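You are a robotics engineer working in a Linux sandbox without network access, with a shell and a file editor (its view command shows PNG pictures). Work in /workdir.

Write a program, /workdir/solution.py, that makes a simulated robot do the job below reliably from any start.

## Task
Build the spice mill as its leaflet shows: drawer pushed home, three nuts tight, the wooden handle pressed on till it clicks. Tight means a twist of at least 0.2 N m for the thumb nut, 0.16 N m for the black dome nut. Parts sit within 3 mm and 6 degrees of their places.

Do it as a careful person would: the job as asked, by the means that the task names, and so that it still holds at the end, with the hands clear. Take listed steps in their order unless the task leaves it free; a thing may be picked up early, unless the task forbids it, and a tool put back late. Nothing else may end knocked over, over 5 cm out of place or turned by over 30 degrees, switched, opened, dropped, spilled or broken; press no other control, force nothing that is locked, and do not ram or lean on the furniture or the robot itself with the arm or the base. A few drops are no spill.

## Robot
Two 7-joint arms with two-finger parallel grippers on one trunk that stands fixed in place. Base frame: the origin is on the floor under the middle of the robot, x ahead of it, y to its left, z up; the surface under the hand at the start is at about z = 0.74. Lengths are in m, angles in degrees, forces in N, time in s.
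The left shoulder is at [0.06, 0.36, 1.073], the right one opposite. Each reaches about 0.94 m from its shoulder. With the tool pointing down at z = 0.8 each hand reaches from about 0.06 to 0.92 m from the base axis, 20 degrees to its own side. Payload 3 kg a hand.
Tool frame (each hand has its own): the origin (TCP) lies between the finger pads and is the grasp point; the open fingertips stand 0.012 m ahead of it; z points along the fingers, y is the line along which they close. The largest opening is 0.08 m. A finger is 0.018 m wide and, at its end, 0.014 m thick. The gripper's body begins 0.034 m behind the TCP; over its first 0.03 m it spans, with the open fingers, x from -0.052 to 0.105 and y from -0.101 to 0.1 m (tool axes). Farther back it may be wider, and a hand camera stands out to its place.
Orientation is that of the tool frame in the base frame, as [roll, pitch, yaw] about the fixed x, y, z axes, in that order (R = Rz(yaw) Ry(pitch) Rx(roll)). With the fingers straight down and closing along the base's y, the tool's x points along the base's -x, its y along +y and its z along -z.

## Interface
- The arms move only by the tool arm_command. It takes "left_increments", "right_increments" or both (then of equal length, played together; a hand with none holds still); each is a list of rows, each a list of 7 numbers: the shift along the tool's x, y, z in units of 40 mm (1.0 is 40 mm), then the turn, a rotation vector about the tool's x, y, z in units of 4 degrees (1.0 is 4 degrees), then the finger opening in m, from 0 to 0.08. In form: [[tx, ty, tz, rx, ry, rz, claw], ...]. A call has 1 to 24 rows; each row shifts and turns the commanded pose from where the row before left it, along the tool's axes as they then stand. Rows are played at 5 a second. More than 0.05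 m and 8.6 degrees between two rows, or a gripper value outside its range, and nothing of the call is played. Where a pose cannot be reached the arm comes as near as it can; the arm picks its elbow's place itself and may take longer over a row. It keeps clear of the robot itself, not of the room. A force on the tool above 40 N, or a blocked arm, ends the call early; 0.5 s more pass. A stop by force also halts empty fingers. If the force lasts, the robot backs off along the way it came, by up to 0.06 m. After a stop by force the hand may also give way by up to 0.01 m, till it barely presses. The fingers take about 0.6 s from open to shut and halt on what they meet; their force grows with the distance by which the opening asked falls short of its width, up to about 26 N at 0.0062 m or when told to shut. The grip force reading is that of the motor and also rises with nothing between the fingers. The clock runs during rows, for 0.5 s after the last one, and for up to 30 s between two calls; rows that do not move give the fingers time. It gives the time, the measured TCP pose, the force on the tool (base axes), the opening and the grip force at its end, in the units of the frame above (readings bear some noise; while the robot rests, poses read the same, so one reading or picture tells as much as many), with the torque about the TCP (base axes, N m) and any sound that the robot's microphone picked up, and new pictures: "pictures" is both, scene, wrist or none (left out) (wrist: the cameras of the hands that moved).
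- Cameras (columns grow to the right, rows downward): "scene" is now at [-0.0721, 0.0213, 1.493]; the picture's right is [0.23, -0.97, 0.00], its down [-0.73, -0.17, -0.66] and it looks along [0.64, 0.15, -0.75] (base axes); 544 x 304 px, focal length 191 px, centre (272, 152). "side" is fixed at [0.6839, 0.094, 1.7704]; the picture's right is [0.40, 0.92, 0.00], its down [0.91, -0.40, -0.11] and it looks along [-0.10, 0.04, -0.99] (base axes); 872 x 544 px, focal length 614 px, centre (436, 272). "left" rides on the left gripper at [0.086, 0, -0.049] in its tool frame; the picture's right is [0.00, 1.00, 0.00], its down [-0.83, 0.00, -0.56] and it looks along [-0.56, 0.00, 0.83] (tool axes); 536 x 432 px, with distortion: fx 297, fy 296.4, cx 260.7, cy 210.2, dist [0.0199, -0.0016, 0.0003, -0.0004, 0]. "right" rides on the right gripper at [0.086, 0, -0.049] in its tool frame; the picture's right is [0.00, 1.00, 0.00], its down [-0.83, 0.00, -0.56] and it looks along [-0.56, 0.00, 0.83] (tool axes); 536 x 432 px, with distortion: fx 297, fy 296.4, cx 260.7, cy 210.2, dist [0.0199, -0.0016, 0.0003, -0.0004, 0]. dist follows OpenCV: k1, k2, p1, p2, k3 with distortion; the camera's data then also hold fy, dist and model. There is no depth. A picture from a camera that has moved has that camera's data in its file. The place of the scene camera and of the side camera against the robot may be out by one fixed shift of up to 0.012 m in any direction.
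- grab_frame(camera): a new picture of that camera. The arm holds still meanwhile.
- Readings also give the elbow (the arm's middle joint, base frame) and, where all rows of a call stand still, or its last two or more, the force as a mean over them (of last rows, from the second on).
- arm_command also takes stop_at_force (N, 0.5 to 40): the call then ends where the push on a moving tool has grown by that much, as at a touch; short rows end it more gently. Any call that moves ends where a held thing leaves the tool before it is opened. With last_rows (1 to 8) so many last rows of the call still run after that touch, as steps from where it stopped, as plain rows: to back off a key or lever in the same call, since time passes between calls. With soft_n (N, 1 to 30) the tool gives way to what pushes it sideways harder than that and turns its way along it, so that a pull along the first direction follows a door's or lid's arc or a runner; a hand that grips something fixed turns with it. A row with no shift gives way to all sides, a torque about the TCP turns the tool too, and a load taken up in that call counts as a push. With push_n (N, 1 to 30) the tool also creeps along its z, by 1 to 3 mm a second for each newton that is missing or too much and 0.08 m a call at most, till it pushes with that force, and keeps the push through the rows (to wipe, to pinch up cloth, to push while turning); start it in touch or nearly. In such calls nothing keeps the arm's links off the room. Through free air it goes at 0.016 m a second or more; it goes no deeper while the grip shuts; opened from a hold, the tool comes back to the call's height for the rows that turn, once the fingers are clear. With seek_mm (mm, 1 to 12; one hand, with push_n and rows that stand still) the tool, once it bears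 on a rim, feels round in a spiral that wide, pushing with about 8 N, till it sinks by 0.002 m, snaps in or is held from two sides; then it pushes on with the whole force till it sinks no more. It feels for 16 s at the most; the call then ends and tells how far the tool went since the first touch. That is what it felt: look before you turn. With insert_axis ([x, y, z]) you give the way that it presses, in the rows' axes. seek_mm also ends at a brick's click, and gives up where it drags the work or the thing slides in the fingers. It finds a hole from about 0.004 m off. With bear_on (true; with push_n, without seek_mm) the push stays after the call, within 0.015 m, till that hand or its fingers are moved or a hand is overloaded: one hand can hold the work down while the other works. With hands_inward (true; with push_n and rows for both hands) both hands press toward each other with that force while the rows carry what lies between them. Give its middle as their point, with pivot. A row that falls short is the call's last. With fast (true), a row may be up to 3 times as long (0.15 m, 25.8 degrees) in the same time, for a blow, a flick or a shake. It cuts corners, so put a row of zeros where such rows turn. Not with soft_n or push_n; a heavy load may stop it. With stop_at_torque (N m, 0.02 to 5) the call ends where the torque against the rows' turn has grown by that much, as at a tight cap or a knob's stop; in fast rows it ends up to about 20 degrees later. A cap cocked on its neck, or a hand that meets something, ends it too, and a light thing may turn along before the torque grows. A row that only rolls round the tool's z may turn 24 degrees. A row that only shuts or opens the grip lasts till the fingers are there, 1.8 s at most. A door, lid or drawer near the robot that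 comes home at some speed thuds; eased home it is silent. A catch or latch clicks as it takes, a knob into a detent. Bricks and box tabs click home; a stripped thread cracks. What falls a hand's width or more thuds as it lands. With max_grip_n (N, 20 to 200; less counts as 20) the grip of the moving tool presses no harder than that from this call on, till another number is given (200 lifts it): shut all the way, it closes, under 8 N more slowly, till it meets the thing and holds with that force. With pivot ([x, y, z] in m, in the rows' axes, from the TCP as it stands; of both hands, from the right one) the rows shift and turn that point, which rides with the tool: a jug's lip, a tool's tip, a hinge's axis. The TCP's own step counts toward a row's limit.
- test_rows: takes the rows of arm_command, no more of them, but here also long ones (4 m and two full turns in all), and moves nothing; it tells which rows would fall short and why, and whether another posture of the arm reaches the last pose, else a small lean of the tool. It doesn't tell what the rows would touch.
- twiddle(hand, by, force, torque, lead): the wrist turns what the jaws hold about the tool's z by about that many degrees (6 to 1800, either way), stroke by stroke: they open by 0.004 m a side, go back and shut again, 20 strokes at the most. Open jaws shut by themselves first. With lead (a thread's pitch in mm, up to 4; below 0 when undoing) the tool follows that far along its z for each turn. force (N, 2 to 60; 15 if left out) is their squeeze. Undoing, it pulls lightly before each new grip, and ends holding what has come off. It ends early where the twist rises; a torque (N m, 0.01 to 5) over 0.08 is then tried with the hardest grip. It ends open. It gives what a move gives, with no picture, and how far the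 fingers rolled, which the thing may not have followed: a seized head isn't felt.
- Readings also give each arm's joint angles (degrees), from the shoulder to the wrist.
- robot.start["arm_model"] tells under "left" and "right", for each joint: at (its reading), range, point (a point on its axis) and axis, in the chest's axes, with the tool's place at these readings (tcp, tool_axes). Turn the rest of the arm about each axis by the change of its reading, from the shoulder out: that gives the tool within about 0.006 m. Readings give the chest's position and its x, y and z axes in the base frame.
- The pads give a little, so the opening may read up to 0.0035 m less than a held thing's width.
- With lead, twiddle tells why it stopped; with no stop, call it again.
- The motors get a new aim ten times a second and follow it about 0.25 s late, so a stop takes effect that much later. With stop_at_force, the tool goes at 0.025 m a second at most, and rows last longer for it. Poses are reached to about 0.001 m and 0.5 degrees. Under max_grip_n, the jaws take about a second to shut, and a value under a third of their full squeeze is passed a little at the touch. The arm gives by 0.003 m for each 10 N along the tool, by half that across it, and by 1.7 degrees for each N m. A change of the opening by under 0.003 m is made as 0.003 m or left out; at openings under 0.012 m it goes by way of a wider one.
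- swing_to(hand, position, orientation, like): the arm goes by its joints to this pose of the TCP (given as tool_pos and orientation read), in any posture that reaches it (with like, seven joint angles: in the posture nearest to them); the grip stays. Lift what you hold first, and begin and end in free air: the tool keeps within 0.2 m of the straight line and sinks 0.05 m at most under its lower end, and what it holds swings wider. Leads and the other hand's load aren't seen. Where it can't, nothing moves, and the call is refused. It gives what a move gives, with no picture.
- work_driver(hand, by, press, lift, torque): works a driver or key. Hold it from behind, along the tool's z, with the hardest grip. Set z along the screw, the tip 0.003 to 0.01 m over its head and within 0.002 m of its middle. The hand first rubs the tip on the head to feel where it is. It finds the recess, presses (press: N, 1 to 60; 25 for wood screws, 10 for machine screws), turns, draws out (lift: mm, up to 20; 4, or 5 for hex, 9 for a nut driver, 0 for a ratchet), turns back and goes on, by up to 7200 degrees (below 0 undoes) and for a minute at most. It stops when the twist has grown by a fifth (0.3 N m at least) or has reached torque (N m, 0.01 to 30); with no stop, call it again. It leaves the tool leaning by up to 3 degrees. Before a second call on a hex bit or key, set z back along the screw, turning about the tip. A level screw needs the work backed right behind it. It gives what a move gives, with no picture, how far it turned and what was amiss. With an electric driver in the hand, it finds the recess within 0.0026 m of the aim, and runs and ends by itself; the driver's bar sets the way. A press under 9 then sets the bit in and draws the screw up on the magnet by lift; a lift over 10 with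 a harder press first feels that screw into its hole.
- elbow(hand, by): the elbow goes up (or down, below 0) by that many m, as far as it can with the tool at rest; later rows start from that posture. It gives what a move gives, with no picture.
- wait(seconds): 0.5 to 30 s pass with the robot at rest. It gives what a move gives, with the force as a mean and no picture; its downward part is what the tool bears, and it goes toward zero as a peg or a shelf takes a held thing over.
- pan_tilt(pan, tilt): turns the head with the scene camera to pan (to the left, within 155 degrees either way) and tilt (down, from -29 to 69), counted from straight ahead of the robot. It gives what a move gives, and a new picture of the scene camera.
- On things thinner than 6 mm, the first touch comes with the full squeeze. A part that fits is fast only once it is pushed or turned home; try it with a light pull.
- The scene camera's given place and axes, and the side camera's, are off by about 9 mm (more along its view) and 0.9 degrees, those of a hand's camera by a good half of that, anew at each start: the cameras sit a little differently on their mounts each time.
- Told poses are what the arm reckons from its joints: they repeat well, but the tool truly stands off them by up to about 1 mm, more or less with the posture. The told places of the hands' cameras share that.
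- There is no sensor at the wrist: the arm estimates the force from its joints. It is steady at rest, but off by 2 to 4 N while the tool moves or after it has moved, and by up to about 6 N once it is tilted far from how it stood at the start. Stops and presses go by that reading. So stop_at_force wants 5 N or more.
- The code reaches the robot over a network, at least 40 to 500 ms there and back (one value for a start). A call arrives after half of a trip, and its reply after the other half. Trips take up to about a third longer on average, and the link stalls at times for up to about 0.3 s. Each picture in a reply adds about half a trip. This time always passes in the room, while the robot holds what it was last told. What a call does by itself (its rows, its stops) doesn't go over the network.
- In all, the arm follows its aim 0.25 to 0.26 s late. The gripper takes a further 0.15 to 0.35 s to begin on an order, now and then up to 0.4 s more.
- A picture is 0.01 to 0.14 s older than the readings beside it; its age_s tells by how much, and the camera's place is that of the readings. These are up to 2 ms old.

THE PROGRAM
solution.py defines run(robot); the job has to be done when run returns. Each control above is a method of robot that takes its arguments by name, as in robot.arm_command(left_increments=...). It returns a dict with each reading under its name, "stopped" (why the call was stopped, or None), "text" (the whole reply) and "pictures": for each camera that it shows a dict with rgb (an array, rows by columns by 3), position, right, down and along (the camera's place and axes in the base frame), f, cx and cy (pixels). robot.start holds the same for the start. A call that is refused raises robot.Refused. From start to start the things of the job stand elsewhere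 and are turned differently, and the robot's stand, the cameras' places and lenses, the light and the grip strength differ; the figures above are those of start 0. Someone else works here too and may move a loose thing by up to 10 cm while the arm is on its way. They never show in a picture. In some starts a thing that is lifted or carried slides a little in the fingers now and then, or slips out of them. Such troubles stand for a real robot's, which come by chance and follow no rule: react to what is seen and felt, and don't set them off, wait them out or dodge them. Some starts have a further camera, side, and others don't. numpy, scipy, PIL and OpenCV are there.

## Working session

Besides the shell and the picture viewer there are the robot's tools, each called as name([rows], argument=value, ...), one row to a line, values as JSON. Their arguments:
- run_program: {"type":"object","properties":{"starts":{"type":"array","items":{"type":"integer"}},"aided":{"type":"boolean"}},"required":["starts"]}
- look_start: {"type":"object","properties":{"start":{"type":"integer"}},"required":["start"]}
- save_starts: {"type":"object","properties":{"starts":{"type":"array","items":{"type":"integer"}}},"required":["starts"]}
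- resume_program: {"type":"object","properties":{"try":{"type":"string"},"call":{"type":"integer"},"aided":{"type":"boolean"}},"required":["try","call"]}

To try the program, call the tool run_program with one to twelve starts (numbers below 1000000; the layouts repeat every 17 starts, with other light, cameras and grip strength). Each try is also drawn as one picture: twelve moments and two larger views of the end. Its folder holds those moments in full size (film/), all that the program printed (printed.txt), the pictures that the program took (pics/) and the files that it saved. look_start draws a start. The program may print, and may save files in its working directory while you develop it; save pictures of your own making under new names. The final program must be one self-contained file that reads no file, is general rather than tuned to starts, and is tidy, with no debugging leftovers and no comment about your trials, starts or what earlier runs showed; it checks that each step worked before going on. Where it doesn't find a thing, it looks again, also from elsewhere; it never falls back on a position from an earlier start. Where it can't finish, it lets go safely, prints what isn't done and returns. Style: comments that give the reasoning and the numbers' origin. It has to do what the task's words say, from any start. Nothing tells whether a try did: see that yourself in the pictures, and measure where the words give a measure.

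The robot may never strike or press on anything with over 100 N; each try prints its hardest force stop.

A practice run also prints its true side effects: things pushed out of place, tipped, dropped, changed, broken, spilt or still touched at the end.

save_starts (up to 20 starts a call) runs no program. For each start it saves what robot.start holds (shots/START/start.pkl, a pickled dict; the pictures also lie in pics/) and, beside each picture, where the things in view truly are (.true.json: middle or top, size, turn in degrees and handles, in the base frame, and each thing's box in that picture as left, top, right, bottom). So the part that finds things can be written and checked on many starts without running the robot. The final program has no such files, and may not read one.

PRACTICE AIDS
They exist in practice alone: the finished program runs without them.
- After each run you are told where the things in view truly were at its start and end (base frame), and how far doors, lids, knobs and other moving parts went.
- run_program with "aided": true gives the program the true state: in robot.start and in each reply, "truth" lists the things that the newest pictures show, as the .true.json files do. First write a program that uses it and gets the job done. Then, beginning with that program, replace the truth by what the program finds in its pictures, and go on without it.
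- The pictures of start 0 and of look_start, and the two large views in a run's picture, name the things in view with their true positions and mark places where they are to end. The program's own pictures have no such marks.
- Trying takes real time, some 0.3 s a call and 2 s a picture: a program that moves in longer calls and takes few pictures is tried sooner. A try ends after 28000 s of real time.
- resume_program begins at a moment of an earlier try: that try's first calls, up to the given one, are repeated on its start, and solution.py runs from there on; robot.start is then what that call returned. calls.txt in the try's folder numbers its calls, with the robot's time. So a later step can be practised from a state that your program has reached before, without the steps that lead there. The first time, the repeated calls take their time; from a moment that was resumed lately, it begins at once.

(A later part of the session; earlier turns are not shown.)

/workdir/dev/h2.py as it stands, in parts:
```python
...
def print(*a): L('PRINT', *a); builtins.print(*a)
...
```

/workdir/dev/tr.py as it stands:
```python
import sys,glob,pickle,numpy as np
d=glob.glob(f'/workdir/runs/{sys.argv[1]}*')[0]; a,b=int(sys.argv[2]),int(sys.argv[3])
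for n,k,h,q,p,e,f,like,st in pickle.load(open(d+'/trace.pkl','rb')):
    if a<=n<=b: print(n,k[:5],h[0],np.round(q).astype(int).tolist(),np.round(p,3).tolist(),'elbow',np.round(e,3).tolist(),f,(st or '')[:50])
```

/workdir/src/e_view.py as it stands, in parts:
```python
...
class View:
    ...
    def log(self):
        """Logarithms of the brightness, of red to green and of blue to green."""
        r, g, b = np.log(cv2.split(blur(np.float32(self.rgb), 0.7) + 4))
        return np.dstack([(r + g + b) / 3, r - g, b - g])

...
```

```bash
cd /workdir && cat dev/h2.py && grep -n -i "does not go on\|no hand has room" runs/045_start*/log.txt
```

```text
# ---- dev harness: logs belief against truth
import pickle, time, traceback, builtins
LOG = open('log.txt', 'w')
def L(*a): builtins.print(*a, file=LOG, flush=True)
def print(*a): L('PRINT', *a); builtins.print(*a)
NM={'case':'mill case','drawer':'mill drawer','ring':'grinding ring','spindle':'mill spindle','hopper':'copper hopper','bar':'bridge bar','washer':'nylon washer','collar':'steel collar','crank':'red crank','nut':'thumb nut','dome':'black dome nut','handle':'wooden crank handle','rest':'mill parts rest','holder':'spindle holder'}
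class Spy:
    def __init__(s, r): s.r=r; s.start=r.start; s.Refused=r.Refused; s.n=N0; s.pics={}; s.truth=[]; s.last=r.start
    def __getattr__(s, k):
        def f(**kw):
            try: R=getattr(s.r,k)(**kw)
            except s.Refused as e: L('REFUSED',k,e); raise
            s.n+=1
            if R.get('truth'): s.truth=R['truth']
            if k!='grab_frame': s.last=R
            else: s.pics[kw['camera']]=s.pics.get(kw['camera'],0)+1
            h=kw.get('hand') or ('left' if 'left_increments' in kw else 'right')
            st=R.get('stopped')
            if k!='grab_frame': TRACE.append((s.n,k,h,R[h+'_joint angles'],R[h+'_tool_pos'],R[h+'_elbow'],R[h+'_contact_force'],kw.get('like'),st))
            if k=='twiddle' or (st and 'force on the tool changed' not in st) or R.get('heard') or 'push_n' in kw:
                L(f'    #{s.n}',k,h,R.get(h+'_contact_force'),st and st[:110],R.get('heard') or '',R.get('fingers rolled',''))
            return R
        return f
def vs(spy, t, frame=None):
    c=[x for x in spy.truth if x['name']==NM[t.name]]
    if not c: return 'no truth'
    x=min(c,key=lambda x:norm(np.array(x['centre'])-t.middle)); d=(t.middle-x['centre'])*1e3
    out=f"err {d.round(1).tolist()}"
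    if t.kind.period: out+=f" yaw {wrap(yaw_of(t.pose)-x['yaw'],t.kind.period):.1f}"
    return out+f" tilt {tilt_of(t.pose):.0f}/{x['tilt']}"
def wrapm(cls, name, after):
    old=getattr(cls,name)
    def f(self,*a,**k):
        r=old(self,*a,**k); after(self,r,*a,**k); return r
    setattr(cls,name,f)
ATTEMPTS=4; SPY=None; N0=0; STATE=None; VIEWS=[]; TRACE=[]
def m_after(self,r,things,views,*a,**k):
    if len(views)>1 and r and things[0].name!='case': return
    e=[evidence(things,views,self.others(*things),t) for t in(1,0)]
    L(f'   #{SPY.n} measure {things[0].name}x{len(things)} {len(views)}v edge {e[0]:.2f} col {e[1]/(e[0]+1e-9):.2f} {"ok" if r else "NO"}',vs(SPY,things[0]))
wrapm(Builder,'measure',m_after)
def yaws():
    t={x['name']:x['yaw'] for x in SPY.truth}; d,s,c,m=(t.get(n,np.nan) for n in('black dome nut','mill spindle','red crank','mill case'))
    return f'd-s {wrap(d-s):.0f} s-c {wrap(s-c,90):.0f} c-m {wrap(c-m):.0f}'
wrapm(Builder,'examine',lambda s,r,p: L(f'  #{SPY.n} examined {p.name}',vs(SPY,p),f'heading {yaw_of(p.pose@ry(-45)):.0f}'))
wrapm(Builder,'see_crank',lambda s,r,*a: L('   crank',round(s.crank_heading,1),yaws()))
wrapm(Builder,'inspect',lambda s,r,arm,step: L('   inspect',step.kind.name,r.round(1).tolist()))
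wrapm(Builder,'survey',lambda s,r: L(f'  #{SPY.n} survey missing',[k.name for k in KINDS.values() if sum(t.kind is k for t in s.others())<k.count],s.case[:2,3].round(3),round(yaw_of(s.case))))
wrapm(Builder,'take',lambda s,r,part,grasp,way: L(f'  #{SPY.n} took {part.name} {r.side} lean {tilt_of(r.tool@DOWN):.0f} width {r.opening*1e3:.1f} cost {way.cost:.1f}'))
wrapm(Builder,'set_down',lambda s,r,*a: L(f'  #{SPY.n} set down'))
wrapm(Builder,'case_move',lambda s,r: L('  case move',r and (r[2][-1][:2,3].round(3),round(yaw_of(r[2][-1])),r[1].arm.side)))
wrapm(Arm,'feel',lambda s,r,*a,**k: r>.0005 and L(f'    #{SPY.n} feel short {r*1e3:.1f}'))
_fit=fit
def fit(things,views,doubt,others=(),frame=None):
    T=things[0].pose; _fit(things,views,doubt,others,frame)
    if len(views)==1:
        VIEWS.append((SPY.n,views[0].arm.side,views[0].pose,[(t.name,t.pose) for t in things],T,dict(opening=views[0].arm.opening,others=[(t.name,t.pose) for t in others])))
        if frame is not None and any(a.load is things[0] for a in B.arms):
            D=inv(frame)@things[0].pose@inv(T)@frame; L(f'   #{SPY.n} in hand',(D[:3,3]*1e3).round(1).tolist(),np.degrees(rotvec(D)).round(1).tolist(),f'ev {evidence(things,views,others):.2f}',vs(SPY,things[0]))
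def keep(self,step):
    st=dict(n=SPY.n,things=[(t.name,t.pose) for t in self.things],mill=[(t.name,t.pose) for t in self.mill],table=self.table,scenery=self.scenery,
            arms=[(a.mount,a.cast,a.cameras,a.claw,a.shoulder) for a in self.arms],step=STEPS.index(step))
    pickle.dump(st,open(f'state{st["step"]}.pkl','wb'))
_build=Builder.build
def build(self,step):
    L(f'== #{SPY.n} t={SPY.last["t"]:.0f}',step.kind.name)
    if not self.failures: keep(self,step)
    return _build(self,step)
Builder.build=build
_rows=Arm.rows
def rows(self,poses,**k):
    r=_rows(self,poses,**k)
    if len(poses) in(6,8) and self.claw==0 and not self.load and not k and len(B.mill)==12: L(f'    #{SPY.n} wrench',round(B.mill[-1].turned),np.dot(self.reading.get(B.other_arm(self).side+'_mean force',[0,0,0]),B.fitted('crank').pose[:3,1]*.0835).round(2),self.joints.round().astype(int).tolist())
    return r
Arm.rows=rows
wrapm(Builder,'move_case',lambda s,r,*a: L('  case moved',s.case[:2,3].round(3),round(yaw_of(s.case),1)))
TOPPLE={}
_take=Builder.take
def take(self,part,grasp,way):
    arm=_take(self,part,grasp,way)
    if part.name in TOPPLE:
        a,z=TOPPLE.pop(part.name); R=self.relief()
        if a: self.go(cheapest(R.way(arm,[shift(*arm.tool[:3,3])@mm(z=z)@rz(h)@ry(a)@DOWN],.06) for h in HEADINGS))
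        else: arm.move(mm(z=z)@arm.tool)
        arm.claw=.06; arm.load=None; arm.rows([arm.tool]*6); arm.move(mm(z=30)@arm.tool); raise Trouble('test drop')
    return arm
Builder.take=take
def run(robot):
    global SPY,B
    SPY=Spy(robot); B=Builder(SPY); left=list(STEPS); t0=time.process_time()
    try:
        if STATE:
            B.things,B.mill=([Thing(KINDS[n],T) for n,T in STATE[k]] for k in('things','mill')); B.table,B.scenery=STATE['table'],STATE['scenery']
            for a,x in zip(B.arms,STATE['arms']): a.mount,a.cast,a.cameras,a.claw,a.shoulder=x
            left=left[STATE['step']:]
        while left and B.persist(left[0]): left.pop(0)
        B.rest()
        print("Not done: " + ", ".join(step.kind.name for step in left) if left else "The mill is built.", f'{SPY.n} calls, t={SPY.last["t"]:.0f}, cpu {time.process_time()-t0:.0f}')
    except Exception: print(traceback.format_exc()[-900:])
    pickle.dump(VIEWS,open('views.pkl','wb')); pickle.dump(TRACE,open('trace.pkl','wb'))
runs/045_start25/log.txt:186:PRINT Attempt 1 at the crank failed: the crank does not go on.
runs/045_start31/log.txt:20:PRINT Attempt 1 at the drawer failed: no hand has room to get there.
runs/045_start31/log.txt:103:PRINT Attempt 1 at the nut failed: the nut does not go on.
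```

```bash
cd /workdir && sed -n 1,40p runs/045_start31/log.txt | cut -c1-200; echo ...; sed -n 58,125p runs/045_start31/log.txt | cut -c1-160
```

```text
  #48 survey missing [] [0.631 0.177] 0
== #48 t=88 drawer
  case move (array([0.645, 0.165]), -90, 'left')
   #53 measure casex1 1v edge 0.53 col 0.54 ok err [1.2, 0.3, 0.0] yaw -0.3 tilt 0/0
   #61 measure casex1 1v edge 0.58 col 0.34 ok err [0.5, 0.2, 0.0] yaw -0.2 tilt 0/0
  case moved [0.646 0.165] -90.2
  case move None
   #64 measure drawerx1 1v edge 0.68 col 0.75 ok err [0.9, -0.2, -0.2] yaw 0.1 tilt 0/0
  #68 took drawer left lean 0 width 55.6 cost 0.3
   #73 measure drawerx1 1v edge 0.65 col 0.62 ok err [1.3, -0.3, -0.2] yaw -0.1 tilt 0/0
  #73 set down
   #78 measure drawerx1 1v edge 0.54 col 0.61 ok err [1.5, 0.5, -0.2] yaw -0.1 tilt 0/0
  #82 took drawer right lean 20 width 55.6 cost 1.0
   #86 measure casex1 1v edge 0.55 col 0.69 ok err [0.5, 1.8, 0.0] yaw 0.1 tilt 0/0
   #86 in hand [1.7, -0.1, -0.2] [0.0, 0.8, -0.2] ev 0.50 err [0.6, 0.1, 0.2] yaw -0.2 tilt 1/1
    #88 feel short 61.2
   #95 measure casex2 1v edge 0.50 col 0.62 ok err [0.4, 3.0, -0.9] yaw 0.3 tilt 0/0
   #95 measure drawerx1 1v edge 0.59 col 0.56 ok err [0.8, 0.7, -0.4] yaw 0.2 tilt 0/0
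   inspect drawer [46.8, 0.0, 0.8]
PRINT Attempt 1 at the drawer failed: no hand has room to get there.
   #143 measure casex2 5v edge 0.58 col 0.59 ok err [0.8, 0.3, -0.9] yaw -0.0 tilt 0/0
  #143 survey missing [] [0.647 0.165] -90
== #143 t=288 drawer
   #146 measure casex2 1v edge 0.52 col 0.54 ok err [0.4, 2.4, -0.4] yaw 0.3 tilt 0/0
   #146 measure drawerx1 1v edge 0.56 col 0.62 ok err [0.8, 0.5, 0.1] yaw 0.2 tilt 0/0
   inspect drawer [46.4, -0.0, 0.8]
    #148 feel short 6.5
   #151 measure casex2 1v edge 0.55 col 0.68 ok err [0.5, 2.4, -0.5] yaw 0.5 tilt 0/0
   #151 measure drawerx1 1v edge 0.53 col 0.56 ok err [0.7, 2.6, -0.1] yaw 0.8 tilt 0/0
   inspect drawer [0.3, -0.1, 0.6]
== #151 t=314 ring
   #155 measure ringx1 1v edge 0.76 col 0.81 ok err [-0.0, 0.8, -0.5] tilt 0/0
  #159 took ring left lean 12 width 43.7 cost 0.4
   #162 measure casex2 1v edge 0.52 col 0.70 ok err [0.6, 1.0, -1.0] yaw -0.3 tilt 0/0
   #162 in hand [-0.3, -0.0, -1.6] [-0.1, -0.8, -0.0] ev 0.46 err [0.5, 0.5, 0.1] tilt 1/0
    #164 feel short 3.2
   #167 measure casex3 1v edge 0.70 col 0.67 ok err [0.5, 0.6, -0.8] yaw -0.1 tilt 0/0
   #167 measure ringx1 1v edge 0.77 col 0.51 ok err [1.2, 0.4, -1.0] tilt 0/0
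   inspect ring [0.3, -0.3, 0.3]
== #167 t=344 spindle
...
== #201 t=409 bar
   #205 measure barx1 1v edge 0.85 col 0.66 ok err [1.0, 0.4, 0.0] yaw -0.4 tilt 0/0
  #209 took bar left lean 0 width 21.7 cost 0.2
   #212 measure casex5 1v edge 0.64 col 0.32 ok err [0.7, -0.3, -0.6] yaw 0.7 tilt 0/0
   #212 in hand [-0.6, -0.0, -0.4] [0.2, -0.0, -0.3] ev 0.43 err [-0.1, -0.6, -0.8] yaw -0.4 tilt 0/0
    #215 feel short 1.5
   #218 measure casex6 1v edge 0.63 col 0.53 ok err [0.5, -0.4, -0.6] yaw 0.5 tilt 0/0
   #218 measure barx1 1v edge 0.74 col 0.73 ok err [0.2, -0.3, -0.9] yaw -0.5 tilt 0/0
   inspect bar [-0.1, -0.2, -0.3]
== #218 t=441 nut
   #221 measure nutx1 1v edge 0.73 col 0.75 ok err [0.4, 0.1, 0.5] tilt 0/0
  #225 took nut left lean 12 width 26.2 cost 2.6
   #229 measure casex6 1v edge 0.50 col 0.66 ok err [0.6, 0.7, -0.4] yaw 0.3 tilt 0/0
   #229 in hand [0.0, -0.0, -0.2] [0.0, 0.9, 0.0] ev 0.44 err [0.3, 0.3, 0.2] tilt 1/0
    #231 feel short 6.4
    #234 feel short 8.0
    #237 feel short 7.2
    #240 feel short 6.8
    #243 feel short 6.1
    #246 feel short 6.8
    #249 feel short 8.3
    #252 feel short 8.3
    #255 feel short 8.1
    #258 feel short 8.0
    #261 feel short 8.0
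    #264 feel short 7.9
    #267 feel short 7.8
    #270 feel short 7.1
    #273 feel short 8.0
    #276 feel short 8.0
    #279 feel short 8.1
    #282 feel short 7.9
    #285 feel short 8.0
    #288 feel short 7.9
    #291 feel short 8.0
    #294 feel short 7.8
    #297 feel short 7.6
    #300 feel short 7.6
    #303 feel short 7.9
    #306 feel short 7.7
    #309 feel short 7.7
    #312 feel short 8.0
    #315 feel short 7.8
    #318 feel short 7.7
    #321 feel short 7.7
PRINT Attempt 1 at the nut failed: the nut does not go on.
   #370 measure casex6 5v edge 0.61 col 0.60 ok err [0.8, 0.3, -0.4] yaw 0.4 tilt 0/0
  #370 survey missing ['nut'] [0.647 0.165] -90
   #376 measure nutx1 1v edge 0.87 col 0.24 ok err [0.5, 0.6, 0.5] tilt 0/0
  #376 set down
== #376 t=664 nut
  #382 examined nut err [1.1, 0.9, 0.5] tilt 0/0 heading 0
   #385 measure nutx1 1v edge 0.74 col 0.74 ok err [1.0, 0.6, 0.5] tilt 0/0
  #389 took nut left lean 0 width 25.5 cost 0.4
   #393 measure casex6 1v edge 0.62 col 0.69 ok err [1.1, 0.9, -0.5] yaw -0.1 tilt 0/0
   #393 in hand [0.1, 0.1, 0.2] [-0.0, 0.8, -0.0] ev 0.54 err [0.5, -0.0, 0.1] tilt 1/0
    #395 feel short 2.8
   #398 measure casex7 1v edge 0.60 col 0.68 ok err [1.0, 0.9, -0.3] yaw 0.1 tilt 0/0
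   #398 measure nutx1 1v edge 0.69 col 0.75 ok err [0.7, 0.4, 0.5] tilt 0/0
   inspect nut [-0.5, -0.5, 6.4]
   #400 measure casex7 1v edge 0.61 col 0.65 ok err [1.0, 0.5, -0.5] yaw 0.2 tilt 0/0
   #400 measure nutx1 1v edge 0.66 col 0.74 ok err [0.8, 0.3, 0.1] tilt 0/0
   inspect nut [-0.8, -0.3, 6.1]
    #403 twiddle left [-0.4, -2.0, -1.5] None  1080.0
    #404 twiddle left [-0.2, 1.4, -1.8] None  990.0
    #405 twiddle left [-0.5, -1.9, -1.7] the twist at the wrist rose to the torque asked for  111.0
   #408 measure casex7 1v edge 0.63 col 0.47 ok err [0.4, 0.5, -0.4] yaw 0.1 tilt 0/0
   #408 measure nutx1 1v edge 0.76 col 0.28 ok err [0.4, -0.0, 0.1] tilt 0/0
```

```bash
cd /workdir && sed -n 115,215p runs/045_start25/log.txt | cut -c1-160 | awk '/feel short/{printf "%s ", $4; next}{print ""; print}' | grep -v '^$'
```

```text
   #247 measure casex10 1v edge 0.67 col 0.60 ok err [0.0, -0.5, -1.0] yaw 0.3 tilt 0/0
   #247 measure collarx1 1v edge 0.67 col 0.62 ok err [-0.4, -0.8, 0.2] tilt 0/0
   inspect collar [0.4, -0.4, 1.5]
== #247 t=773 crank
  #254 examined crank err [0.2, -0.2, 0.0] yaw -0.0 tilt 0/0 heading 175
   #257 measure crankx1 1v edge 0.69 col 0.88 ok err [-0.3, -0.4, 0.0] yaw -0.1 tilt 0/0
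  #261 took crank left lean 28 width 23.3 cost 0.7
   #264 measure casex10 1v edge 0.67 col 0.55 ok err [0.1, -0.4, -1.5] yaw 0.1 tilt 0/0
   #264 in hand [1.7, -0.1, -0.2] [-0.0, -1.0, 0.1] ev 0.39 err [-0.3, 0.5, 2.2] yaw 0.1 tilt 1/1
13.0 5.1 6.6 5.0 5.6 5.1 5.3 5.2 5.3 4.8 5.2 4.9 5.2 5.2 5.5 5.1 7.4 5.4 5.4 5.4 7.7 5.2 6.7 5.4 9.0 5.3 6.1 4.9 7.1 5.3 8.6 5.1 7.9 5.3 6.3 5.5 7.0 5.6 7.4 5.5 7.0 5.9 8.0 7.5 6.2 4.9 6.8 5.1 8.1 5.5 8.9 7.0 11.1 9.7 13.0 10.5 13.5 12.0 14.2 4.7 5.7 4.8 
PRINT Attempt 1 at the crank failed: the crank does not go on.
   #498 measure casex10 5v edge 0.58 col 0.59 ok err [-0.7, -0.3, -1.5] yaw 0.3 tilt 0/0
  #498 survey missing ['crank'] [0.405 0.132] -91
   #504 measure crankx1 1v edge 0.72 col 0.88 ok err [0.0, -0.0, 0.0] yaw -0.6 tilt 0/0
  #504 set down
== #504 t=1314 crank
  #513 examined crank err [0.3, 0.3, 0.0] yaw -0.6 tilt 0/0 heading 0
   #517 measure crankx1 1v edge 0.78 col 0.90 ok err [-0.5, 1.6, 0.0] yaw -0.5 tilt 0/0
  #521 took crank right lean 0 width 23.6 cost 1.2
   #524 measure casex10 1v edge 0.63 col 0.65 ok err [-0.7, 1.9, -1.3] yaw 0.7 tilt 0/0
   #524 in hand [-0.5, 0.1, 0.2] [-0.1, 0.2, -0.3] ev 0.67 err [-0.7, 1.7, -0.7] yaw -0.3 tilt 0/0
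10.1 2.5 
   #533 measure casex11 1v edge 0.46 col 0.65 ok err [-0.9, 1.7, -1.3] yaw 0.7 tilt 0/0
   #533 measure crankx1 1v edge 0.82 col 0.90 ok err [0.2, 1.4, 4.1] yaw 0.1 tilt 0/7
   inspect crank [1.4, 0.3, 2.8]
   #534 measure casex11 1v edge 0.69 col 0.69 ok err [-0.8, 1.8, -1.4] yaw 0.7 tilt 0/0
   #534 measure crankx1 1v edge 0.83 col 0.88 ok err [0.3, 1.4, 4.7] yaw 0.1 tilt 0/7
   crank 49.4 d-s 10 s-c 1 c-m 50
== #534 t=1380 dome
   #537 measure domex1 1v edge 0.80 col 0.89 ok err [0.2, 1.2, 0.0] tilt 0/0
  #541 took dome right lean 0 width 24.6 cost 0.1
   #545 measure casex11 1v edge 0.59 col 0.68 ok err [-0.7, 1.5, -1.1] yaw 0.7 tilt 0/0
   #545 in hand [0.2, 0.1, -0.7] [-0.0, -0.1, -0.0] ev 0.73 err [-0.0, 0.9, 0.7] tilt 0/0
3.4 
   #550 measure casex12 1v edge 0.66 col 0.68 ok err [-1.0, 1.6, -1.7] yaw 0.2 tilt 0/0
   #550 measure domex1 1v edge 0.65 col 0.82 ok err [0.2, 1.5, -0.8] tilt 0/0
   inspect dome [0.2, 0.2, 6.9]
   #551 measure casex12 1v edge 0.66 col 0.68 ok err [-1.1, 1.9, -1.9] yaw 0.3 tilt 0/0
   #551 measure crankx1 1v edge 0.71 col 0.90 ok err [-0.5, 0.7, 2.3] yaw -0.5 tilt 1/7
```

```bash
cd /workdir && cat > dev/gaps.py <<'E'
import glob,re,collections
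D=collections.defaultdict(list)
for f in sorted(glob.glob('/workdir/runs/04[45]_start*/log.txt')):
    kind=None; seq=None
    for l in open(f):
        m=re.search(r'took (\w+)',l)
        if m: kind=m.group(1)
        if 'in hand' in l: seq=[]; continue
        m=re.search(r'feel short ([\d.]+)',l)
        if seq is not None:
            if m: seq.append(float(m.group(1)))
            elif 'measure' in l or 'PRINT' in l:
                D[kind].append((f.split('start')[1].split('/')[0],seq,'PRINT' in l)); seq=None
for k,v in D.items():
    print(k)
    print('   '+'; '.join(f"{s}:{'/'.join(map(str,q if len(q)<17 else q[:3]+['..']+q[-2:]))}{' FAIL' if p else ''}" for s,q,p in v))
E
python3 dev/gaps.py; grep -n -B8 -A8 "#486" runs/045_start30/log.txt | cut -c1-220
```

```text
drawer
   18:; 20:60.9; 24:61.6; 26:2.2; 28:63.9/62.9/62.4/../60.6/60.2 FAIL; 28:63.8/63.6/63.8/../60.3/59.8 FAIL; 28:63.9/63.5/63.7/../61.9/61.5 FAIL; 22:58.7; 25:62.2/1.9; 28:; 29:; 30:2.6; 31:61.2
ring
   18:1.9; 20:2.0; 24:1.9; 26:7.9/9.0/9.6/9.1/9.9/1.8; 22:2.0; 25:2.1; 28:1.9; 29:2.4; 30:1.8; 31:3.2
spindle
   18:3.0; 20:3.2; 24:3.0; 26:3.4; 22:18.6/3.2; 25:2.0; 28:6.0/7.4/2.3; 29:3.9; 30:2.3; 31:3.3
hopper
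   18:3.0; 20:2.8; 24:3.7; 26:2.8; 22:2.7; 25:3.1; 28:3.1; 29:2.6; 30:3.4; 31:2.6
bar
   18:; 20:2.2; 24:; 26:19.8/20.0/18.9/20.5/20.5/20.5/20.2/20.5/20.3/19.7/19.2/20.8/1.8; 22:2.1; 25:; 28:1.7; 29:; 30:; 31:1.5
nut
   18:6.4/7.3/5.8/6.6/2.2; 18:2.0; 20:2.7; 20:2.7; 24:3.2; 24:8.5/7.8/9.0/8.3/8.3/3.2; 26:7.7/7.7/7.7/7.5/6.8/7.9/7.9/7.5/7.5/7.3/7.6/6.2/1.6; 26:2.8; 22:1.8; 22:2.7; 25:7.2/8.4/8.1/7.8/2.2; 25:2.9; 28:7.6/8.2/5.6/2.7; 28:2.3; 29:6.4/7.0/6.4/6.8/6.6/2.1; 29:7.2/2.5; 30:2.8; 30:6.9/2.7; 31:6.4/8.0/7.2/../7.7/7.7 FAIL; 31:2.8; 31:3.3
washer
   18:1.8; 20:2.8; 24:3.7; 26:2.4; 22:2.8; 25:2.2; 28:2.5; 29:2.2; 30:1.7; 31:1.9
collar
   18:2.2; 20:2.5; 24:3.2; 26:2.8; 22:2.6; 25:2.7; 28:2.6; 29:2.4; 30:2.7; 31:2.0
crank
   18:9.2/4.2; 20:9.5/2.1; 24:10.1/2.0; 26:9.9/8.2/10.2/9.9/10.8/3.1; 22:8.0; 25:13.0/5.1/6.6/../5.7/4.8 FAIL; 25:10.1/2.5; 28:9.8/2.3; 29:9.6/1.9; 30:5.4/3.8; 31:9.4/2.0
dome
   18:2.0; 20:2.8; 24:4.0; 26:3.3; 22:3.6; 25:3.4; 28:2.5; 29:3.1; 30:4.6/4.8/3.6; 31:3.0
handle
   18:; 20:12.3/12.2/12.2/12.3/12.3/12.0; 24:; 26:2.7; 22:12.8/12.7/12.7/12.7/12.6/12.6/12.8/12.8/12.8/12.7/12.6/12.8/12.8/12.7; 25:13.5/13.6/13.3/13.4/13.7/13.3/13.4/13.4/13.3/13.5/13.6/13.4/13.5/13.5; 28:15.3/14.9/15.0; 29:; 30:; 31:13.1/13.4/13.1/13.1
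207-   #474 in hand [-0.3, -0.1, -0.4] [0.1, -0.2, -0.1] ev 0.21 err [0.4, 1.0, -0.7] tilt 0/0
208-   #481 measure casex13 1v edge 0.64 col 0.47 ok err [-0.4, -0.9, -0.3] yaw -0.7 tilt 0/0
209-   #481 measure crankx2 1v edge 0.68 col 0.64 ok err [-0.0, -0.3, 0.8] yaw -0.3 tilt 1/2
210-   crank -0.5 d-s 84 s-c 7 c-m -1
211-   #482 measure casex13 1v edge 0.67 col 0.47 ok err [-0.5, -1.0, -0.2] yaw -0.6 tilt 0/0
212-   #482 measure handlex1 1v edge 0.74 col 0.57 ok err [0.6, -0.0, 0.9] tilt 1/2
213-   inspect handle [0.0, -0.1, 2.0]
214-    #485 arm_command left [-3.4, 0.4, 26.0] None snap 
215:    #486 arm_command left [0.2, -0.8, 2.2] stopped in row 2 (left hand): the force on the tool passed its limit at 42 N (the readings are from after the   
216-   #491 measure casex13 1v edge 0.65 col 0.73 ok err [-0.1, 0.7, -1.3] yaw -0.3 tilt 0/0
217-   #491 measure crankx2 1v edge 0.82 col 0.78 ok err [-0.4, 2.0, -1.3] yaw 0.1 tilt 1/1
218-   crank -1.6 d-s 84 s-c 3 c-m -2
219-PRINT The mill is built. 492 calls, t=1358, cpu 125
```

```bash
cd /workdir && sed -n '483,489p' runs/045_start30/calls.txt | cut -c1-600; cd dev && python3 tr.py 045_start30 482 490 2>&1 | cut -c1-250; cd ..; grep -h "snap\|passed its limit" runs/04[45]*/log.txt | cut -c1-150
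```

```text
483 1337.9 s arm_command
484 1339.8 s arm_command
485 1343.2 s arm_command
486 1344.2 s arm_command
487 1345.0 s arm_command
488 1347.3 s arm_command
489 1351.5 s swing_to
483 arm_c l [30, -4, 4, 146, 0, 38, -133] [0.434, 0.109, 0.934] elbow [0.11, 0.325, 1.394] [-0.5, 0.1, 1.0] 
484 arm_c l [30, -3, 3, 148, 6, 33, -140] [0.434, 0.112, 0.922] elbow [0.115, 0.323, 1.393] [-1.4, -2.7, 10.2] 
485 arm_c l [30, -3, 3, 148, 7, 33, -140] [0.435, 0.111, 0.921] elbow [0.117, 0.322, 1.392] [-3.4, 0.4, 26.0] 
486 arm_c l [30, -3, 3, 148, 7, 33, -140] [0.436, 0.112, 0.921] elbow [0.117, 0.323, 1.392] [0.2, -0.8, 2.2] stopped in row 2 (left hand): the force on the too
487 arm_c l [30, -3, 3, 148, 7, 33, -140] [0.436, 0.112, 0.921] elbow [0.117, 0.323, 1.392] [0.0, -1.4, 1.6] 
488 arm_c l [30, -11, 4, 142, 1, 49, -134] [0.434, 0.108, 1.002] elbow [0.074, 0.345, 1.399] [0.1, 0.0, 0.6] 
489 swing l [1, -61, -1, 155, -1, 86, 1] [0.3, 0.36, 1.15] elbow [-0.177, 0.366, 1.298] [0.2, 1.0, 0.9] 
490 swing r [35, 6, 12, 128, -2, 46, -41] [0.43, 0.025, 0.965] elbow [0.142, -0.283, 1.38] [0.9, -1.3, 1.0] 
    #415 arm_command left [-2.5, 1.1, 26.0] None snap 
    #428 arm_command left [-4.2, -2.8, 26.0] None snap 
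    #444 arm_command right [-3.6, -2.2, 26.0] None snap 
    #473 arm_command left [-0.5, -0.7, 0.9] stopped in row 14 (left hand): the force on the tool passed its limit at 40 N (the readings are from after
    #650 arm_command left [-3.4, -0.1, 25.9] None snap 
    #508 arm_command left [-3.6, 5.0, 26.2] None snap 
    #676 arm_command left [1.1, -0.3, 24.4] None snap 
    #387 arm_command left [-5.5, 2.0, 27.8] None snap 
    #595 arm_command left [-1.6, 4.2, 24.3] None snap 
    #485 arm_command left [-3.4, 0.4, 26.0] None snap 
    #486 arm_command left [0.2, -0.8, 2.2] stopped in row 2 (left hand): the force on the tool passed its limit at 42 N (the readings are from after t
    #620 arm_command right [-2.7, -4.3, 25.0] None snap 
```

```bash
cd /workdir && grep -B14 -A12 "#473 arm_command left" runs/04[45]*/log.txt | cut -c1-200
```

```text
runs/044_start26/log.txt-   inspect crank [-1.1, -0.8, 0.2]
runs/044_start26/log.txt-   #400 measure casex11 1v edge 0.67 col 0.69 ok err [0.8, -0.6, -1.5] yaw 0.1 tilt 0/0
runs/044_start26/log.txt-   #400 measure crankx1 1v edge 0.74 col 0.91 ok err [0.2, 0.8, -1.4] yaw -0.5 tilt 5/7
runs/044_start26/log.txt-   crank 35.4 d-s 22 s-c 0 c-m 36
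runs/044_start26/log.txt-== #400 t=1133 dome
runs/044_start26/log.txt-   #404 measure domex1 1v edge 0.75 col 0.74 ok err [-0.8, -0.5, 0.0] tilt 0/0
runs/044_start26/log.txt-    #406 feel short 2.9
runs/044_start26/log.txt-    #407 feel short 2.8
runs/044_start26/log.txt-PRINT Attempt 1 at the dome failed: the fingers met something on their way to the dome.
runs/044_start26/log.txt-   #455 measure casex11 5v edge 0.59 col 0.60 ok err [-0.0, -1.3, -1.5] yaw 0.2 tilt 0/0
runs/044_start26/log.txt-  #455 survey missing [] [0.54  0.106] -90
runs/044_start26/log.txt-== #455 t=1210 dome
runs/044_start26/log.txt-  #468 examined dome err [-0.1, 0.3, 0.0] tilt 0/0 heading 0
runs/044_start26/log.txt-   #471 measure domex1 1v edge 0.77 col 0.81 ok err [-0.6, -0.4, 0.0] tilt 0/0
runs/044_start26/log.txt:    #473 arm_command left [-0.5, -0.7, 0.9] stopped in row 14 (left hand): the force on the tool passed its limit at 40 N (the readings are from after the  
runs/044_start26/log.txt-    #473 feel short 2.9
runs/044_start26/log.txt-    #474 feel short 2.5
runs/044_start26/log.txt-PRINT Attempt 2 at the dome failed: the fingers met something on their way to the dome.
runs/044_start26/log.txt-   #521 measure casex11 5v edge 0.61 col 0.58 ok err [-0.2, -1.4, -1.5] yaw 0.1 tilt 0/0
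runs/044_start26/log.txt-  #521 survey missing [] [0.54  0.106] -90
runs/044_start26/log.txt-== #521 t=1318 dome
runs/044_start26/log.txt-  #536 examined dome err [0.4, 0.1, 0.0] tilt 0/0 heading 0
runs/044_start26/log.txt-   #539 measure domex1 1v edge 0.77 col 0.72 ok err [-0.6, -0.3, 0.0] tilt 0/0
runs/044_start26/log.txt-    #541 feel short 2.6
runs/044_start26/log.txt-    #542 feel short 2.3
runs/044_start26/log.txt-  #544 took dome left lean 0 width 25.0 cost 0.7
runs/044_start26/log.txt-   #548 measure casex11 1v edge 0.56 col 0.63 ok err [0.3, -1.1, -1.1] yaw -0.0 tilt 0/0
```

```bash
cd /workdir && grep -B4 "slipped out" runs/0*/log.txt | cut -c1-230 | grep -v measure
```

```text
runs/033_start15/log.txt-== #91 t=165 ring
runs/033_start15/log.txt-  #99 took ring left lean 0 width 45.1 cost 0.2
runs/033_start15/log.txt:PRINT Attempt 1 failed: the ring slipped out of the fingers.
--
runs/034_start17/log.txt-   inspect hopper [-0.3, 0.2, -0.5]
runs/034_start17/log.txt-== #265 t=421 bar
runs/034_start17/log.txt:PRINT Attempt 1 at the bar failed: the bar slipped out of the fingers.
--
runs/035_start10/log.txt-== #194 t=531 nut
runs/035_start10/log.txt-  #200 took nut left lean 0 width 26.0 cost 0.0
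runs/035_start10/log.txt:PRINT Attempt 1 at the nut failed: the nut slipped out of the fingers.
--
runs/035_start10/log.txt-== #313 t=861 collar
runs/035_start10/log.txt-  #319 took collar left lean 0 width 24.1 cost 0.0
runs/035_start10/log.txt:PRINT Attempt 1 at the collar failed: the collar slipped out of the fingers.
--
runs/041_start1/log.txt-  #110 took ring left lean 0 width 45.3 cost 0.1
runs/041_start1/log.txt:PRINT Attempt 2 at the ring failed: the ring slipped out of the fingers.
--
runs/044_start28/log.txt-== #304 t=551 drawer
runs/044_start28/log.txt-  case move None
runs/044_start28/log.txt:PRINT Attempt 3 at the drawer failed: the drawer slipped out of the fingers.
--
runs/045_start22/log.txt-== #107 t=229 spindle
runs/045_start22/log.txt-  #114 took spindle left lean 0 width 7.9 cost 0.0
runs/045_start22/log.txt:PRINT Attempt 1 at the spindle failed: the spindle slipped out of the fingers.
--
runs/045_start29/log.txt-== #87 t=213 ring
runs/045_start29/log.txt-  #94 took ring left lean 0 width 45.2 cost 0.1
runs/045_start29/log.txt:PRINT Attempt 1 at the ring failed: the ring slipped out of the fingers.
--
runs/045_start29/log.txt-== #215 t=405 spindle
runs/045_start29/log.txt-  #222 took spindle left lean 0 width 7.7 cost 0.1
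runs/045_start29/log.txt:PRINT Attempt 1 at the spindle failed: the spindle slipped out of the fingers.
--
runs/045_start30/log.txt-== #130 t=259 bar
runs/045_start30/log.txt-  #138 took bar right lean 15 width 21.8 cost 0.3
runs/045_start30/log.txt:PRINT Attempt 1 at the bar failed: the bar slipped out of the fingers.
--
runs/045_start30/log.txt-== #272 t=817 collar
runs/045_start30/log.txt-  #278 took collar left lean 0 width 24.2 cost 0.1
runs/045_start30/log.txt:PRINT Attempt 1 at the collar failed: the collar slipped out of the fingers.
```

```bash
cd /workdir/dev && for a in "045_start22 113 117" "045_start29 93 97" "045_start29 221 225" "045_start30 137 141" "045_start30 277 281" "035_start10 199 203" "035_start10 318 322"; do echo $a; python3 tr.py $a 2>&1 | cut -c1-220; done; cat ../src/g_room.py
```

```text
045_start22 113 117
113 arm_c l [3, 19, -3, 138, 2, 22, 28] [0.555, 0.363, 0.815] elbow [0.242, 0.355, 1.344] [0.1, -0.1, 0.2] 
114 arm_c l [3, 16, -3, 138, 2, 25, 29] [0.555, 0.362, 0.834] elbow [0.228, 0.355, 1.353] [0.7, 0.2, -1.6] 
115 arm_c l [4, 13, -4, 139, 1, 28, 29] [0.555, 0.362, 0.859] elbow [0.21, 0.356, 1.363] [-0.2, -0.9, -1.6] 
116 swing l [31, 15, 11, 123, -5, 43, 34] [0.482, -0.02, 0.924] elbow [0.188, 0.264, 1.358] [-0.4, -0.1, 0.2] stopped (left hand): the held thing left the tool;
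117 swing l [5, -17, -5, 142, 8, 80, 19] [0.405, 0.331, 1.028] elbow [0.046, 0.368, 1.399] [1.0, 1.1, -0.9] 
045_start29 93 97
93 arm_c l [10, 22, 0, 149, 0, 9, -141] [0.48, 0.292, 0.762] elbow [0.253, 0.328, 1.335] [-0.6, -0.3, -1.2] 
94 arm_c l [10, 18, 0, 150, 0, 12, -141] [0.48, 0.292, 0.782] elbow [0.235, 0.331, 1.347] [-0.6, -0.2, -0.1] 
95 swing l [4, 8, 18, 146, -4, 26, -134] [0.477, 0.176, 0.862] elbow [0.178, 0.325, 1.375] [-0.4, -0.1, 0.9] stopped (left hand): the held thing left the tool;
96 swing l [-5, -17, 4, 141, 10, 80, 17] [0.406, 0.331, 1.028] elbow [0.047, 0.353, 1.399] [3.2, 3.8, 0.1] 
97 arm_c l [-5, -17, 4, 141, 10, 80, 17] [0.406, 0.331, 1.028] elbow [0.047, 0.353, 1.399] [3.4, 3.7, 0.0] 
045_start29 221 225
221 arm_c l [11, 46, 5, 88, -5, 46, -132] [0.74, 0.174, 0.814] elbow [0.339, 0.299, 1.231] [0.1, 2.5, -0.3] 
222 arm_c l [11, 44, 6, 89, -5, 47, -132] [0.74, 0.174, 0.834] elbow [0.333, 0.301, 1.241] [1.1, 1.6, -2.8] 
223 swing l [20, 27, 7, 112, -3, 41, -127] [0.615, 0.074, 0.882] elbow [0.259, 0.276, 1.318] [-1.3, -0.9, 1.9] stopped (left hand): the held thing left the tool;
224 swing l [-4, -17, 4, 141, 10, 80, 17] [0.405, 0.331, 1.028] elbow [0.046, 0.354, 1.399] [1.7, 3.4, 1.6] 
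225 arm_c l [-4, -17, 4, 141, 10, 80, 17] [0.405, 0.331, 1.028] elbow [0.046, 0.354, 1.399] [1.6, 3.4, 1.4] 
045_start30 137 141
137 arm_c r [14, 41, 5, 106, 18, 38, 61] [0.642, -0.142, 0.768] elbow [0.321, -0.289, 1.256] [0.1, -0.3, 1.5] 
138 arm_c r [14, 39, 5, 107, 19, 40, 61] [0.642, -0.142, 0.788] elbow [0.313, -0.292, 1.267] [1.8, -0.2, -3.5] 
139 arm_c r [14, 34, 4, 108, 18, 44, 62] [0.642, -0.142, 0.832] elbow [0.295, -0.296, 1.291] [0.7, 0.7, -1.0] stopped in row 5 (right hand): the held thing left
140 swing r [1, -61, -1, 155, -1, 86, 1] [0.3, -0.36, 1.15] elbow [-0.177, -0.367, 1.298] [0.7, 0.6, -0.5] 
141 swing l [-4, -17, 3, 141, 10, 81, 17] [0.406, 0.33, 1.028] elbow [0.048, 0.355, 1.399] [-1.0, -0.5, -0.3] 
045_start30 277 281
277 arm_c l [-7, 37, -1, 118, 1, 25, -98] [0.638, 0.44, 0.756] elbow [0.315, 0.393, 1.275] [-0.3, -1.7, 3.0] 
278 arm_c l [-7, 34, -1, 119, 1, 27, -98] [0.637, 0.44, 0.776] elbow [0.304, 0.392, 1.288] [-0.8, -1.2, 0.9] 
279 swing l [6, 26, 2, 124, 2, 30, -103] [0.622, 0.28, 0.827] elbow [0.271, 0.335, 1.322] [-4.9, -24.7, 6.9] stopped (left hand): the held thing left the tool;
280 swing l [-5, -17, 4, 142, 10, 80, 17] [0.405, 0.331, 1.028] elbow [0.045, 0.353, 1.399] [0.2, -0.5, 1.5] 
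281 arm_c l [-5, -17, 4, 141, 10, 80, 17] [0.405, 0.331, 1.029] elbow [0.045, 0.353, 1.399] [0.3, -0.4, 1.6] 
035_start10 199 203
Traceback (most recent call last):
  File "/workdir/dev/tr.py", line 3, in <module>
    for n,k,h,q,p,e,f,like,st in pickle.load(open(d+'/trace.pkl','rb')):
                                             ~~~~^^^^^^^^^^^^^^^^^^^^^
FileNotFoundError: [Errno 2] No such file or directory: '/workdir/runs/035_start10/trace.pkl'
035_start10 318 322
Traceback (most recent call last):
  File "/workdir/dev/tr.py", line 3, in <module>
    for n,k,h,q,p,e,f,like,st in pickle.load(open(d+'/trace.pkl','rb')):
                                             ~~~~^^^^^^^^^^^^^^^^^^^^^
FileNotFoundError: [Errno 2] No such file or directory: '/workdir/runs/035_start10/trace.pkl'
# ---------------------------------------------------------------------------
# The room, as a map of heights above the table.
# ---------------------------------------------------------------------------

GRID = Grid(*SURVEYED, 2 * MM)
CEILING = 0.27   # nothing on the table is taller; the hands start above this


def depths(view, views):
    """For each pixel the depth at which its pattern matches that of two or more neighbouring views, else 0."""
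    near = sorted(views, key=lambda other: apart(other.pose, view.pose) + 0.3 * norm(other.pose[:3, 2] - view.pose[:3, 2]))[1:6]
    best, found, half = np.ones_like(view.pattern), np.zeros_like(view.pattern), np.diag([0.5, 0.5, 1])
    for nearness in np.linspace(1 / 0.16, 1 / 0.6, 80):
        total = 0
        for other in near:
            T = inv(other.pose) @ view.pose
            homography = half @ other.lens @ (T[:3, :3] + np.outer(T[:3, 3], [0, 0, nearness])) @ inv(half @ view.lens)
            total = total + warp(other.pattern, homography, best.shape)
        match = blur(total * view.pattern, 5)
        found[match > best], best = 1 / nearness, np.maximum(match, best)
    return cv2.resize(cv2.erode(found, disc(4)), view.clear.shape[::-1], interpolation=cv2.INTER_NEAREST)


def scenery(views, things):
    """Where the table is, and the heights of all that is no part of the kit.
    The air is free wherever a camera saw through it, to the bare table or to a matched pattern."""
    known = cv2.dilate(np.uint8(heights(things, GRID) > 0), disc(10))
    bare, seen = (sum(view.from_above(getattr(view, mask), GRID).astype(int) for view in views) for mask in ("bare", "clear"))
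    # Patches of the table's colour on other things are small, and so are knots and the gaps between planks.
    table = np.uint8(bare > 0.5 * seen) | known
    for change, radius in (cv2.MORPH_OPEN, 4), (cv2.MORPH_CLOSE, 6), (cv2.MORPH_OPEN, 12):
        table = cv2.morphologyEx(table, change, disc(radius))
    labels = cv2.connectedComponents(table)[1]
    table = np.uint8(labels == np.bincount(labels[labels > 0]).argmax())
    top, points = np.full(GRID.shape, CEILING, np.float32), GRID.points(*np.indices(GRID.shape))
    for view in views:
        on_table = warp(table, inv(view.plane(GRID, TABLE)), view.clear.shape)
        free = depths(view, views) - 6 * MM if (view.clear > on_table).mean() > 0.2 else np.zeros(on_table.shape, "f")
        free = np.where(on_table, np.float32(cv2.erode(view.bare, disc(2))), free * view.clear)
        depth = np.float32((points - view.eye) @ view.pose[:3, 2])
        for z in np.arange(0, CEILING, 0.01):
            limit = view.from_above(free, GRID, TABLE + z, cv2.INTER_NEAREST)
            top[(limit > np.abs(depth + z * view.pose[2, 2])) & (top > z)] = z
    top[(table > 0) & (top < 0.05)] = 0
    top = cv2.dilate(top * (1 - known), disc(1)) * (1 - known)
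    top[:int(np.median(table.argmax(0))) + 12] = 0   # between the robot and the table
    top[:, table.sum(0) < 0.1 / GRID.cell] = 2       # beside the table there may be a wall
    return table > 0, top


class Way:
    """How an arm gets to work: it swings to `hover`, arriving in the posture `joints`, and goes on straight to `tool`."""

    def __init__(self, arm, joints, hover, tool, opening, cost):
        self.arm, self.joints, self.hover, self.tool, self.opening, self.cost = arm, joints, hover, tool, opening, cost


def cheapest(ways):
    return min(filter(None, ways), key=lambda way: way.cost, default=None)


class Relief:
    """Tests of what stays clear of the room and of the other arm.  Margins are in mm."""

    def __init__(self, top, arms, luck):
        top[0, np.abs(GRID.points(0, np.arange(GRID.shape[1]))[:, 1]) < 0.2] = 0.4   # the trunk
        self.top, self.luck = top, luck
        self.rivals = {arm: other.bulk(other.park_joints) for arm, other in (arms, arms[::-1])}

    @remembered
    def grown(self, margin):
        return cv2.dilate(self.top, disc(margin * MM / GRID.cell + 0.5))

    def clears(self, points, beside, above):
        return (points[..., 2] - TABLE - above * MM > self.grown(beside)[GRID.index(points)]).all(-1)

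    def clears_arm(self, arm, joints, hand=True, margin=20):
        balls = arm.balls(np.nan_to_num(joints))
        skin = (balls[..., None, :3] + balls[..., None, 3:] * COMPASS).reshape(len(joints), -1, 3)
        own, rival = (arm.bulk(np.nan_to_num(joints)) if hand else balls)[:, :, None], self.rivals[arm]
        gap = norm(own[..., :3] - rival[:, :3], axis=-1) - own[..., 3] - rival[:, 3]
        return np.isfinite(joints).all(1) & self.clears(skin, margin, margin / 2) & (gap > 0.75 * margin * MM).all((1, 2))

    def tightness(self, poses, opening):
        """A cost for how close the hand comes to things along the poses."""
        path = np.array([poses[0]] + [between(a, b, share) for a, b in zip(poses, poses[1:]) for share in (0.33, 0.67, 1)])
        tips, palm = (apply(path, points).reshape(-1, 3) for points in (finger_points(opening), PALM_POINTS))
        if not (self.clears(tips, 2, 0.3) and self.clears(palm, 4, 2.5)):
            return np.inf
        return np.dot([1.5, 1.5, 0.5], [not self.clears(*test) for test in ((tips, 6, 0.3), (palm, 10, 3), (palm, 20, 3))])

    def way(self, arm, poses, opening, cost=0.0, tool=None, hand=True):
        """The easiest way for an arm along the poses, or None.  It works at the last one, or else at `tool`."""
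        cost += self.tightness(poses, opening)
        joints = arm.postures(poses[0]) if cost < np.inf else []
        if not len(joints):
            return None
        far = ((joints - arm.joints) ** 2).sum(1) / 250 ** 2
        best = np.argsort(arm.strain(joints) + far)[:24]
        track = joints = joints[best]
        strain = np.zeros(len(joints))
        for T in poses:
            track = arm.follow(track, T)
            strain = np.where(self.clears_arm(arm, track, hand), np.maximum(strain, arm.strain(track)), np.inf)
            if strain.min() == np.inf:
                return None
        k = np.argmin(strain + far[best])
        return Way(arm, joints[k], poses[0], poses[-1] if tool is None else tool, opening, cost + strain[k] + far[best][k] + self.luck())

    def swings(self, arm, a, b, body, wary):
        """Whether the swing between two postures is clear.  Unless wary, it may leave a place tighter than the margins."""
        path = np.linspace(a, b, 50)
        if not (self.clears_arm(arm, path) if wary else self.clears_arm(arm, path[8:], margin=2)).all():
            return False
        tools = arm.frames(path)[-1]
        at = tools[:, :3, 3]
        # swing_to refuses to stray by 0.2 m from the straight line or to sink by 0.05 m.
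        return (norm(at - np.linspace(at[0], at[-1], 50), axis=1).max() < 0.17 and at[:, 2].min() > at[[0, -1], 2].min() - 0.04
                and self.clears(apply(tools, body), *((14, 12) if wary else (3, 3))).all())

    def route(self, arm, joints, goal, body):
        """The lowest clear way to a posture, if any: a pose to rise to, and the postures to swing through.
        Where no single swing is clear, a tree of swings is grown through random postures on the way."""
        starts, ends, dice = [(arm.joints, arm.tool)], [(joints, goal)], np.random.default_rng(0)
        for stops, z in product((starts, ends), (0.025, 0.025, 0.03, 0.04, 0.05, 0.06)):
            q, T = stops[-1]
            stops.append((arm.follow(q, shift(z=z) @ T), shift(z=z) @ T))
        ends[1:] = [(q, T) for q, T in ends[1:] if self.swings(arm, joints, q, body, False)]
        for wary in True, False:
            for (a, start), (b, end) in sorted(product(starts, ends), key=lambda pair: pair[0][1][2, 3] + pair[1][1][2, 3]):
                if self.swings(arm, a, b, body, wary):
                    return start, [(b, end), (joints, goal)]
            tree = [(start, [(a, start)]) for a, start in starts if np.isfinite(a).all()]
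            for breadth in np.linspace(0, 40, 400):
                q = arm.joints + dice.uniform(0.1, 0.9) * (joints - arm.joints) + dice.normal(0, breadth, 7)
                T = arm.frames(q)[-1]
                if arm.play(q).min() < 6 or q[3] < 42 or T[2, 2] > -0.3 or not self.swings(arm, q, q, body, True):
                    continue
                for start, stops in sorted(tree, key=lambda branch: norm(branch[1][-1][0] - q) + 60 * len(branch[1]))[:12]:
                    if self.swings(arm, stops[-1][0], q, body, wary):
                        for b, end in ends:
                            if self.swings(arm, b, q, body, wary):
                                return start, [*stops[1:], (q, T), (b, end), (joints, goal)]
                        tree.append((start, [*stops, (q, T)]))
                        break
        return None
```

```bash
cd /workdir && sed -n '/t=817 collar/,/== .* crank/p' runs/045_start30/log.txt | cut -c1-200; sed -n '276,282p' runs/045_start30/calls.txt; ls runs/045_start30 runs/045_start30/film; cd dev; python3 - <<'E'
import pickle,numpy as np
np.set_printoptions(precision=3,suppress=True)
for x in pickle.load(open('/workdir/runs/045_start30/trace.pkl','rb')):
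    if 277<=x[0]<=280: print(x)
s=pickle.load(open('/workdir/runs/045_start30/state8.pkl','rb'))
for n,T in s['things']+s['mill']: print(n,T[:3,3])
E
```

```text
== #272 t=817 collar
   #274 measure collarx1 1v edge 0.88 col 0.46 ok err [-0.2, 0.3, -0.2] tilt 0/0
  #278 took collar left lean 0 width 24.2 cost 0.1
    #279 swing_to left [-4.9, -24.7, 6.9] stopped (left hand): the held thing left the tool; the commanded pose is now the measured one  
PRINT Attempt 1 at the collar failed: the collar slipped out of the fingers.
   #326 measure casex9 5v edge 0.65 col 0.61 ok err [-0.4, -1.0, -0.8] yaw -0.3 tilt 0/0
  #326 survey missing [] [0.431 0.025] 89
== #326 t=888 collar
   #330 measure collarx1 1v edge 0.76 col 0.83 ok err [-0.8, -1.3, -0.2] tilt 0/0
  #334 took collar left lean 0 width 23.8 cost 0.2
   #337 measure casex9 1v edge 0.67 col 0.56 ok err [-0.6, -0.9, -0.8] yaw -0.2 tilt 0/0
   #337 in hand [-0.6, -0.1, 1.4] [0.0, -0.2, 0.0] ev 0.45 err [-1.5, 1.1, 0.6] tilt 0/1
    #339 feel short 2.7
   #342 measure casex10 1v edge 0.64 col 0.55 ok err [-0.5, -0.8, -1.0] yaw -0.2 tilt 0/0
   #342 measure collarx1 1v edge 0.71 col 0.80 ok err [-0.8, 0.4, -1.0] tilt 0/0
   inspect collar [0.2, 0.3, 0.2]
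== #342 t=927 crank
276 827.9 s arm_command
277 829.2 s arm_command
278 830.8 s arm_command
279 832.4 s swing_to
280 836.1 s swing_to
281 837.6 s arm_command
282 837.8 s grab_frame
runs/045_start30:
calls.txt
film
film.png
log.txt
pics
printed.txt
solution.py
state0.pkl
state1.pkl
state10.pkl
state11.pkl
state2.pkl
state3.pkl
state4.pkl
state5.pkl
state6.pkl
state7.pkl
state8.pkl
state9.pkl
trace.pkl
views.pkl

runs/045_start30/film:
00_0s.png
01_25s.png
02_92s.png
03_120s.png
04_175s.png
05_221s.png
06_312s.png
07_391s.png
08_699s.png
09_900s.png
10_1228s.png
11_1358s.png
(277, 'arm_command', 'left', [-7.1, 37.2, -0.7, 117.7, 0.9, 24.8, -98.2], [0.6377, 0.4397, 0.7556], [0.315, 0.3931, 1.2751], [-0.3, -1.7, 3.0], None, None)
(278, 'arm_command', 'left', [-7.2, 34.3, -0.6, 118.8, 0.7, 26.6, -98.0], [0.6368, 0.4395, 0.7758], [0.304, 0.392, 1.288], [-0.8, -1.2, 0.9], None, None)
(279, 'swing_to', 'left', [5.7, 25.8, 2.0, 123.8, 1.9, 29.7, -102.8], [0.6223, 0.2795, 0.8268], [0.2708, 0.3351, 1.322], [-4.9, -24.7, 6.9], [38.39299067643927, 4.928417489358736, 3.657792471373625, 136.8602581916338, -0.5075604167398637, 38.22240753543224, -109.0], 'stopped (left hand): the held thing left the tool; the commanded pose is now the measured one')
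(280, 'swing_to', 'left', [-4.6, -17.3, 4.2, 141.5, 10.2, 80.4, 16.9], [0.4046, 0.331, 1.0284], [0.045, 0.353, 1.3992], [0.2, -0.5, 1.5], [-4.126585856364983, -17.02505948931011, 3.7029995069092365, 141.30502191555573, 10.269988121666529, 80.46799280843322, 17.0], None)
crank [0.794 0.126 0.74 ]
dome [0.791 0.214 0.74 ]
collar [0.637 0.438 0.74 ]
rest [ 0.668 -0.081  0.74 ]
holder [0.555 0.399 0.74 ]
handle [0.688 0.248 0.749]
case [0.431 0.025 0.739]
drawer [0.431 0.055 0.751]
ring [0.431 0.025 0.795]
spindle [0.431 0.025 0.79 ]
hopper [0.431 0.025 0.803]
bar [0.431 0.025 0.844]
nut [0.432 0.089 0.852]
nut [ 0.429 -0.039  0.852]
washer [0.431 0.025 0.852]
```

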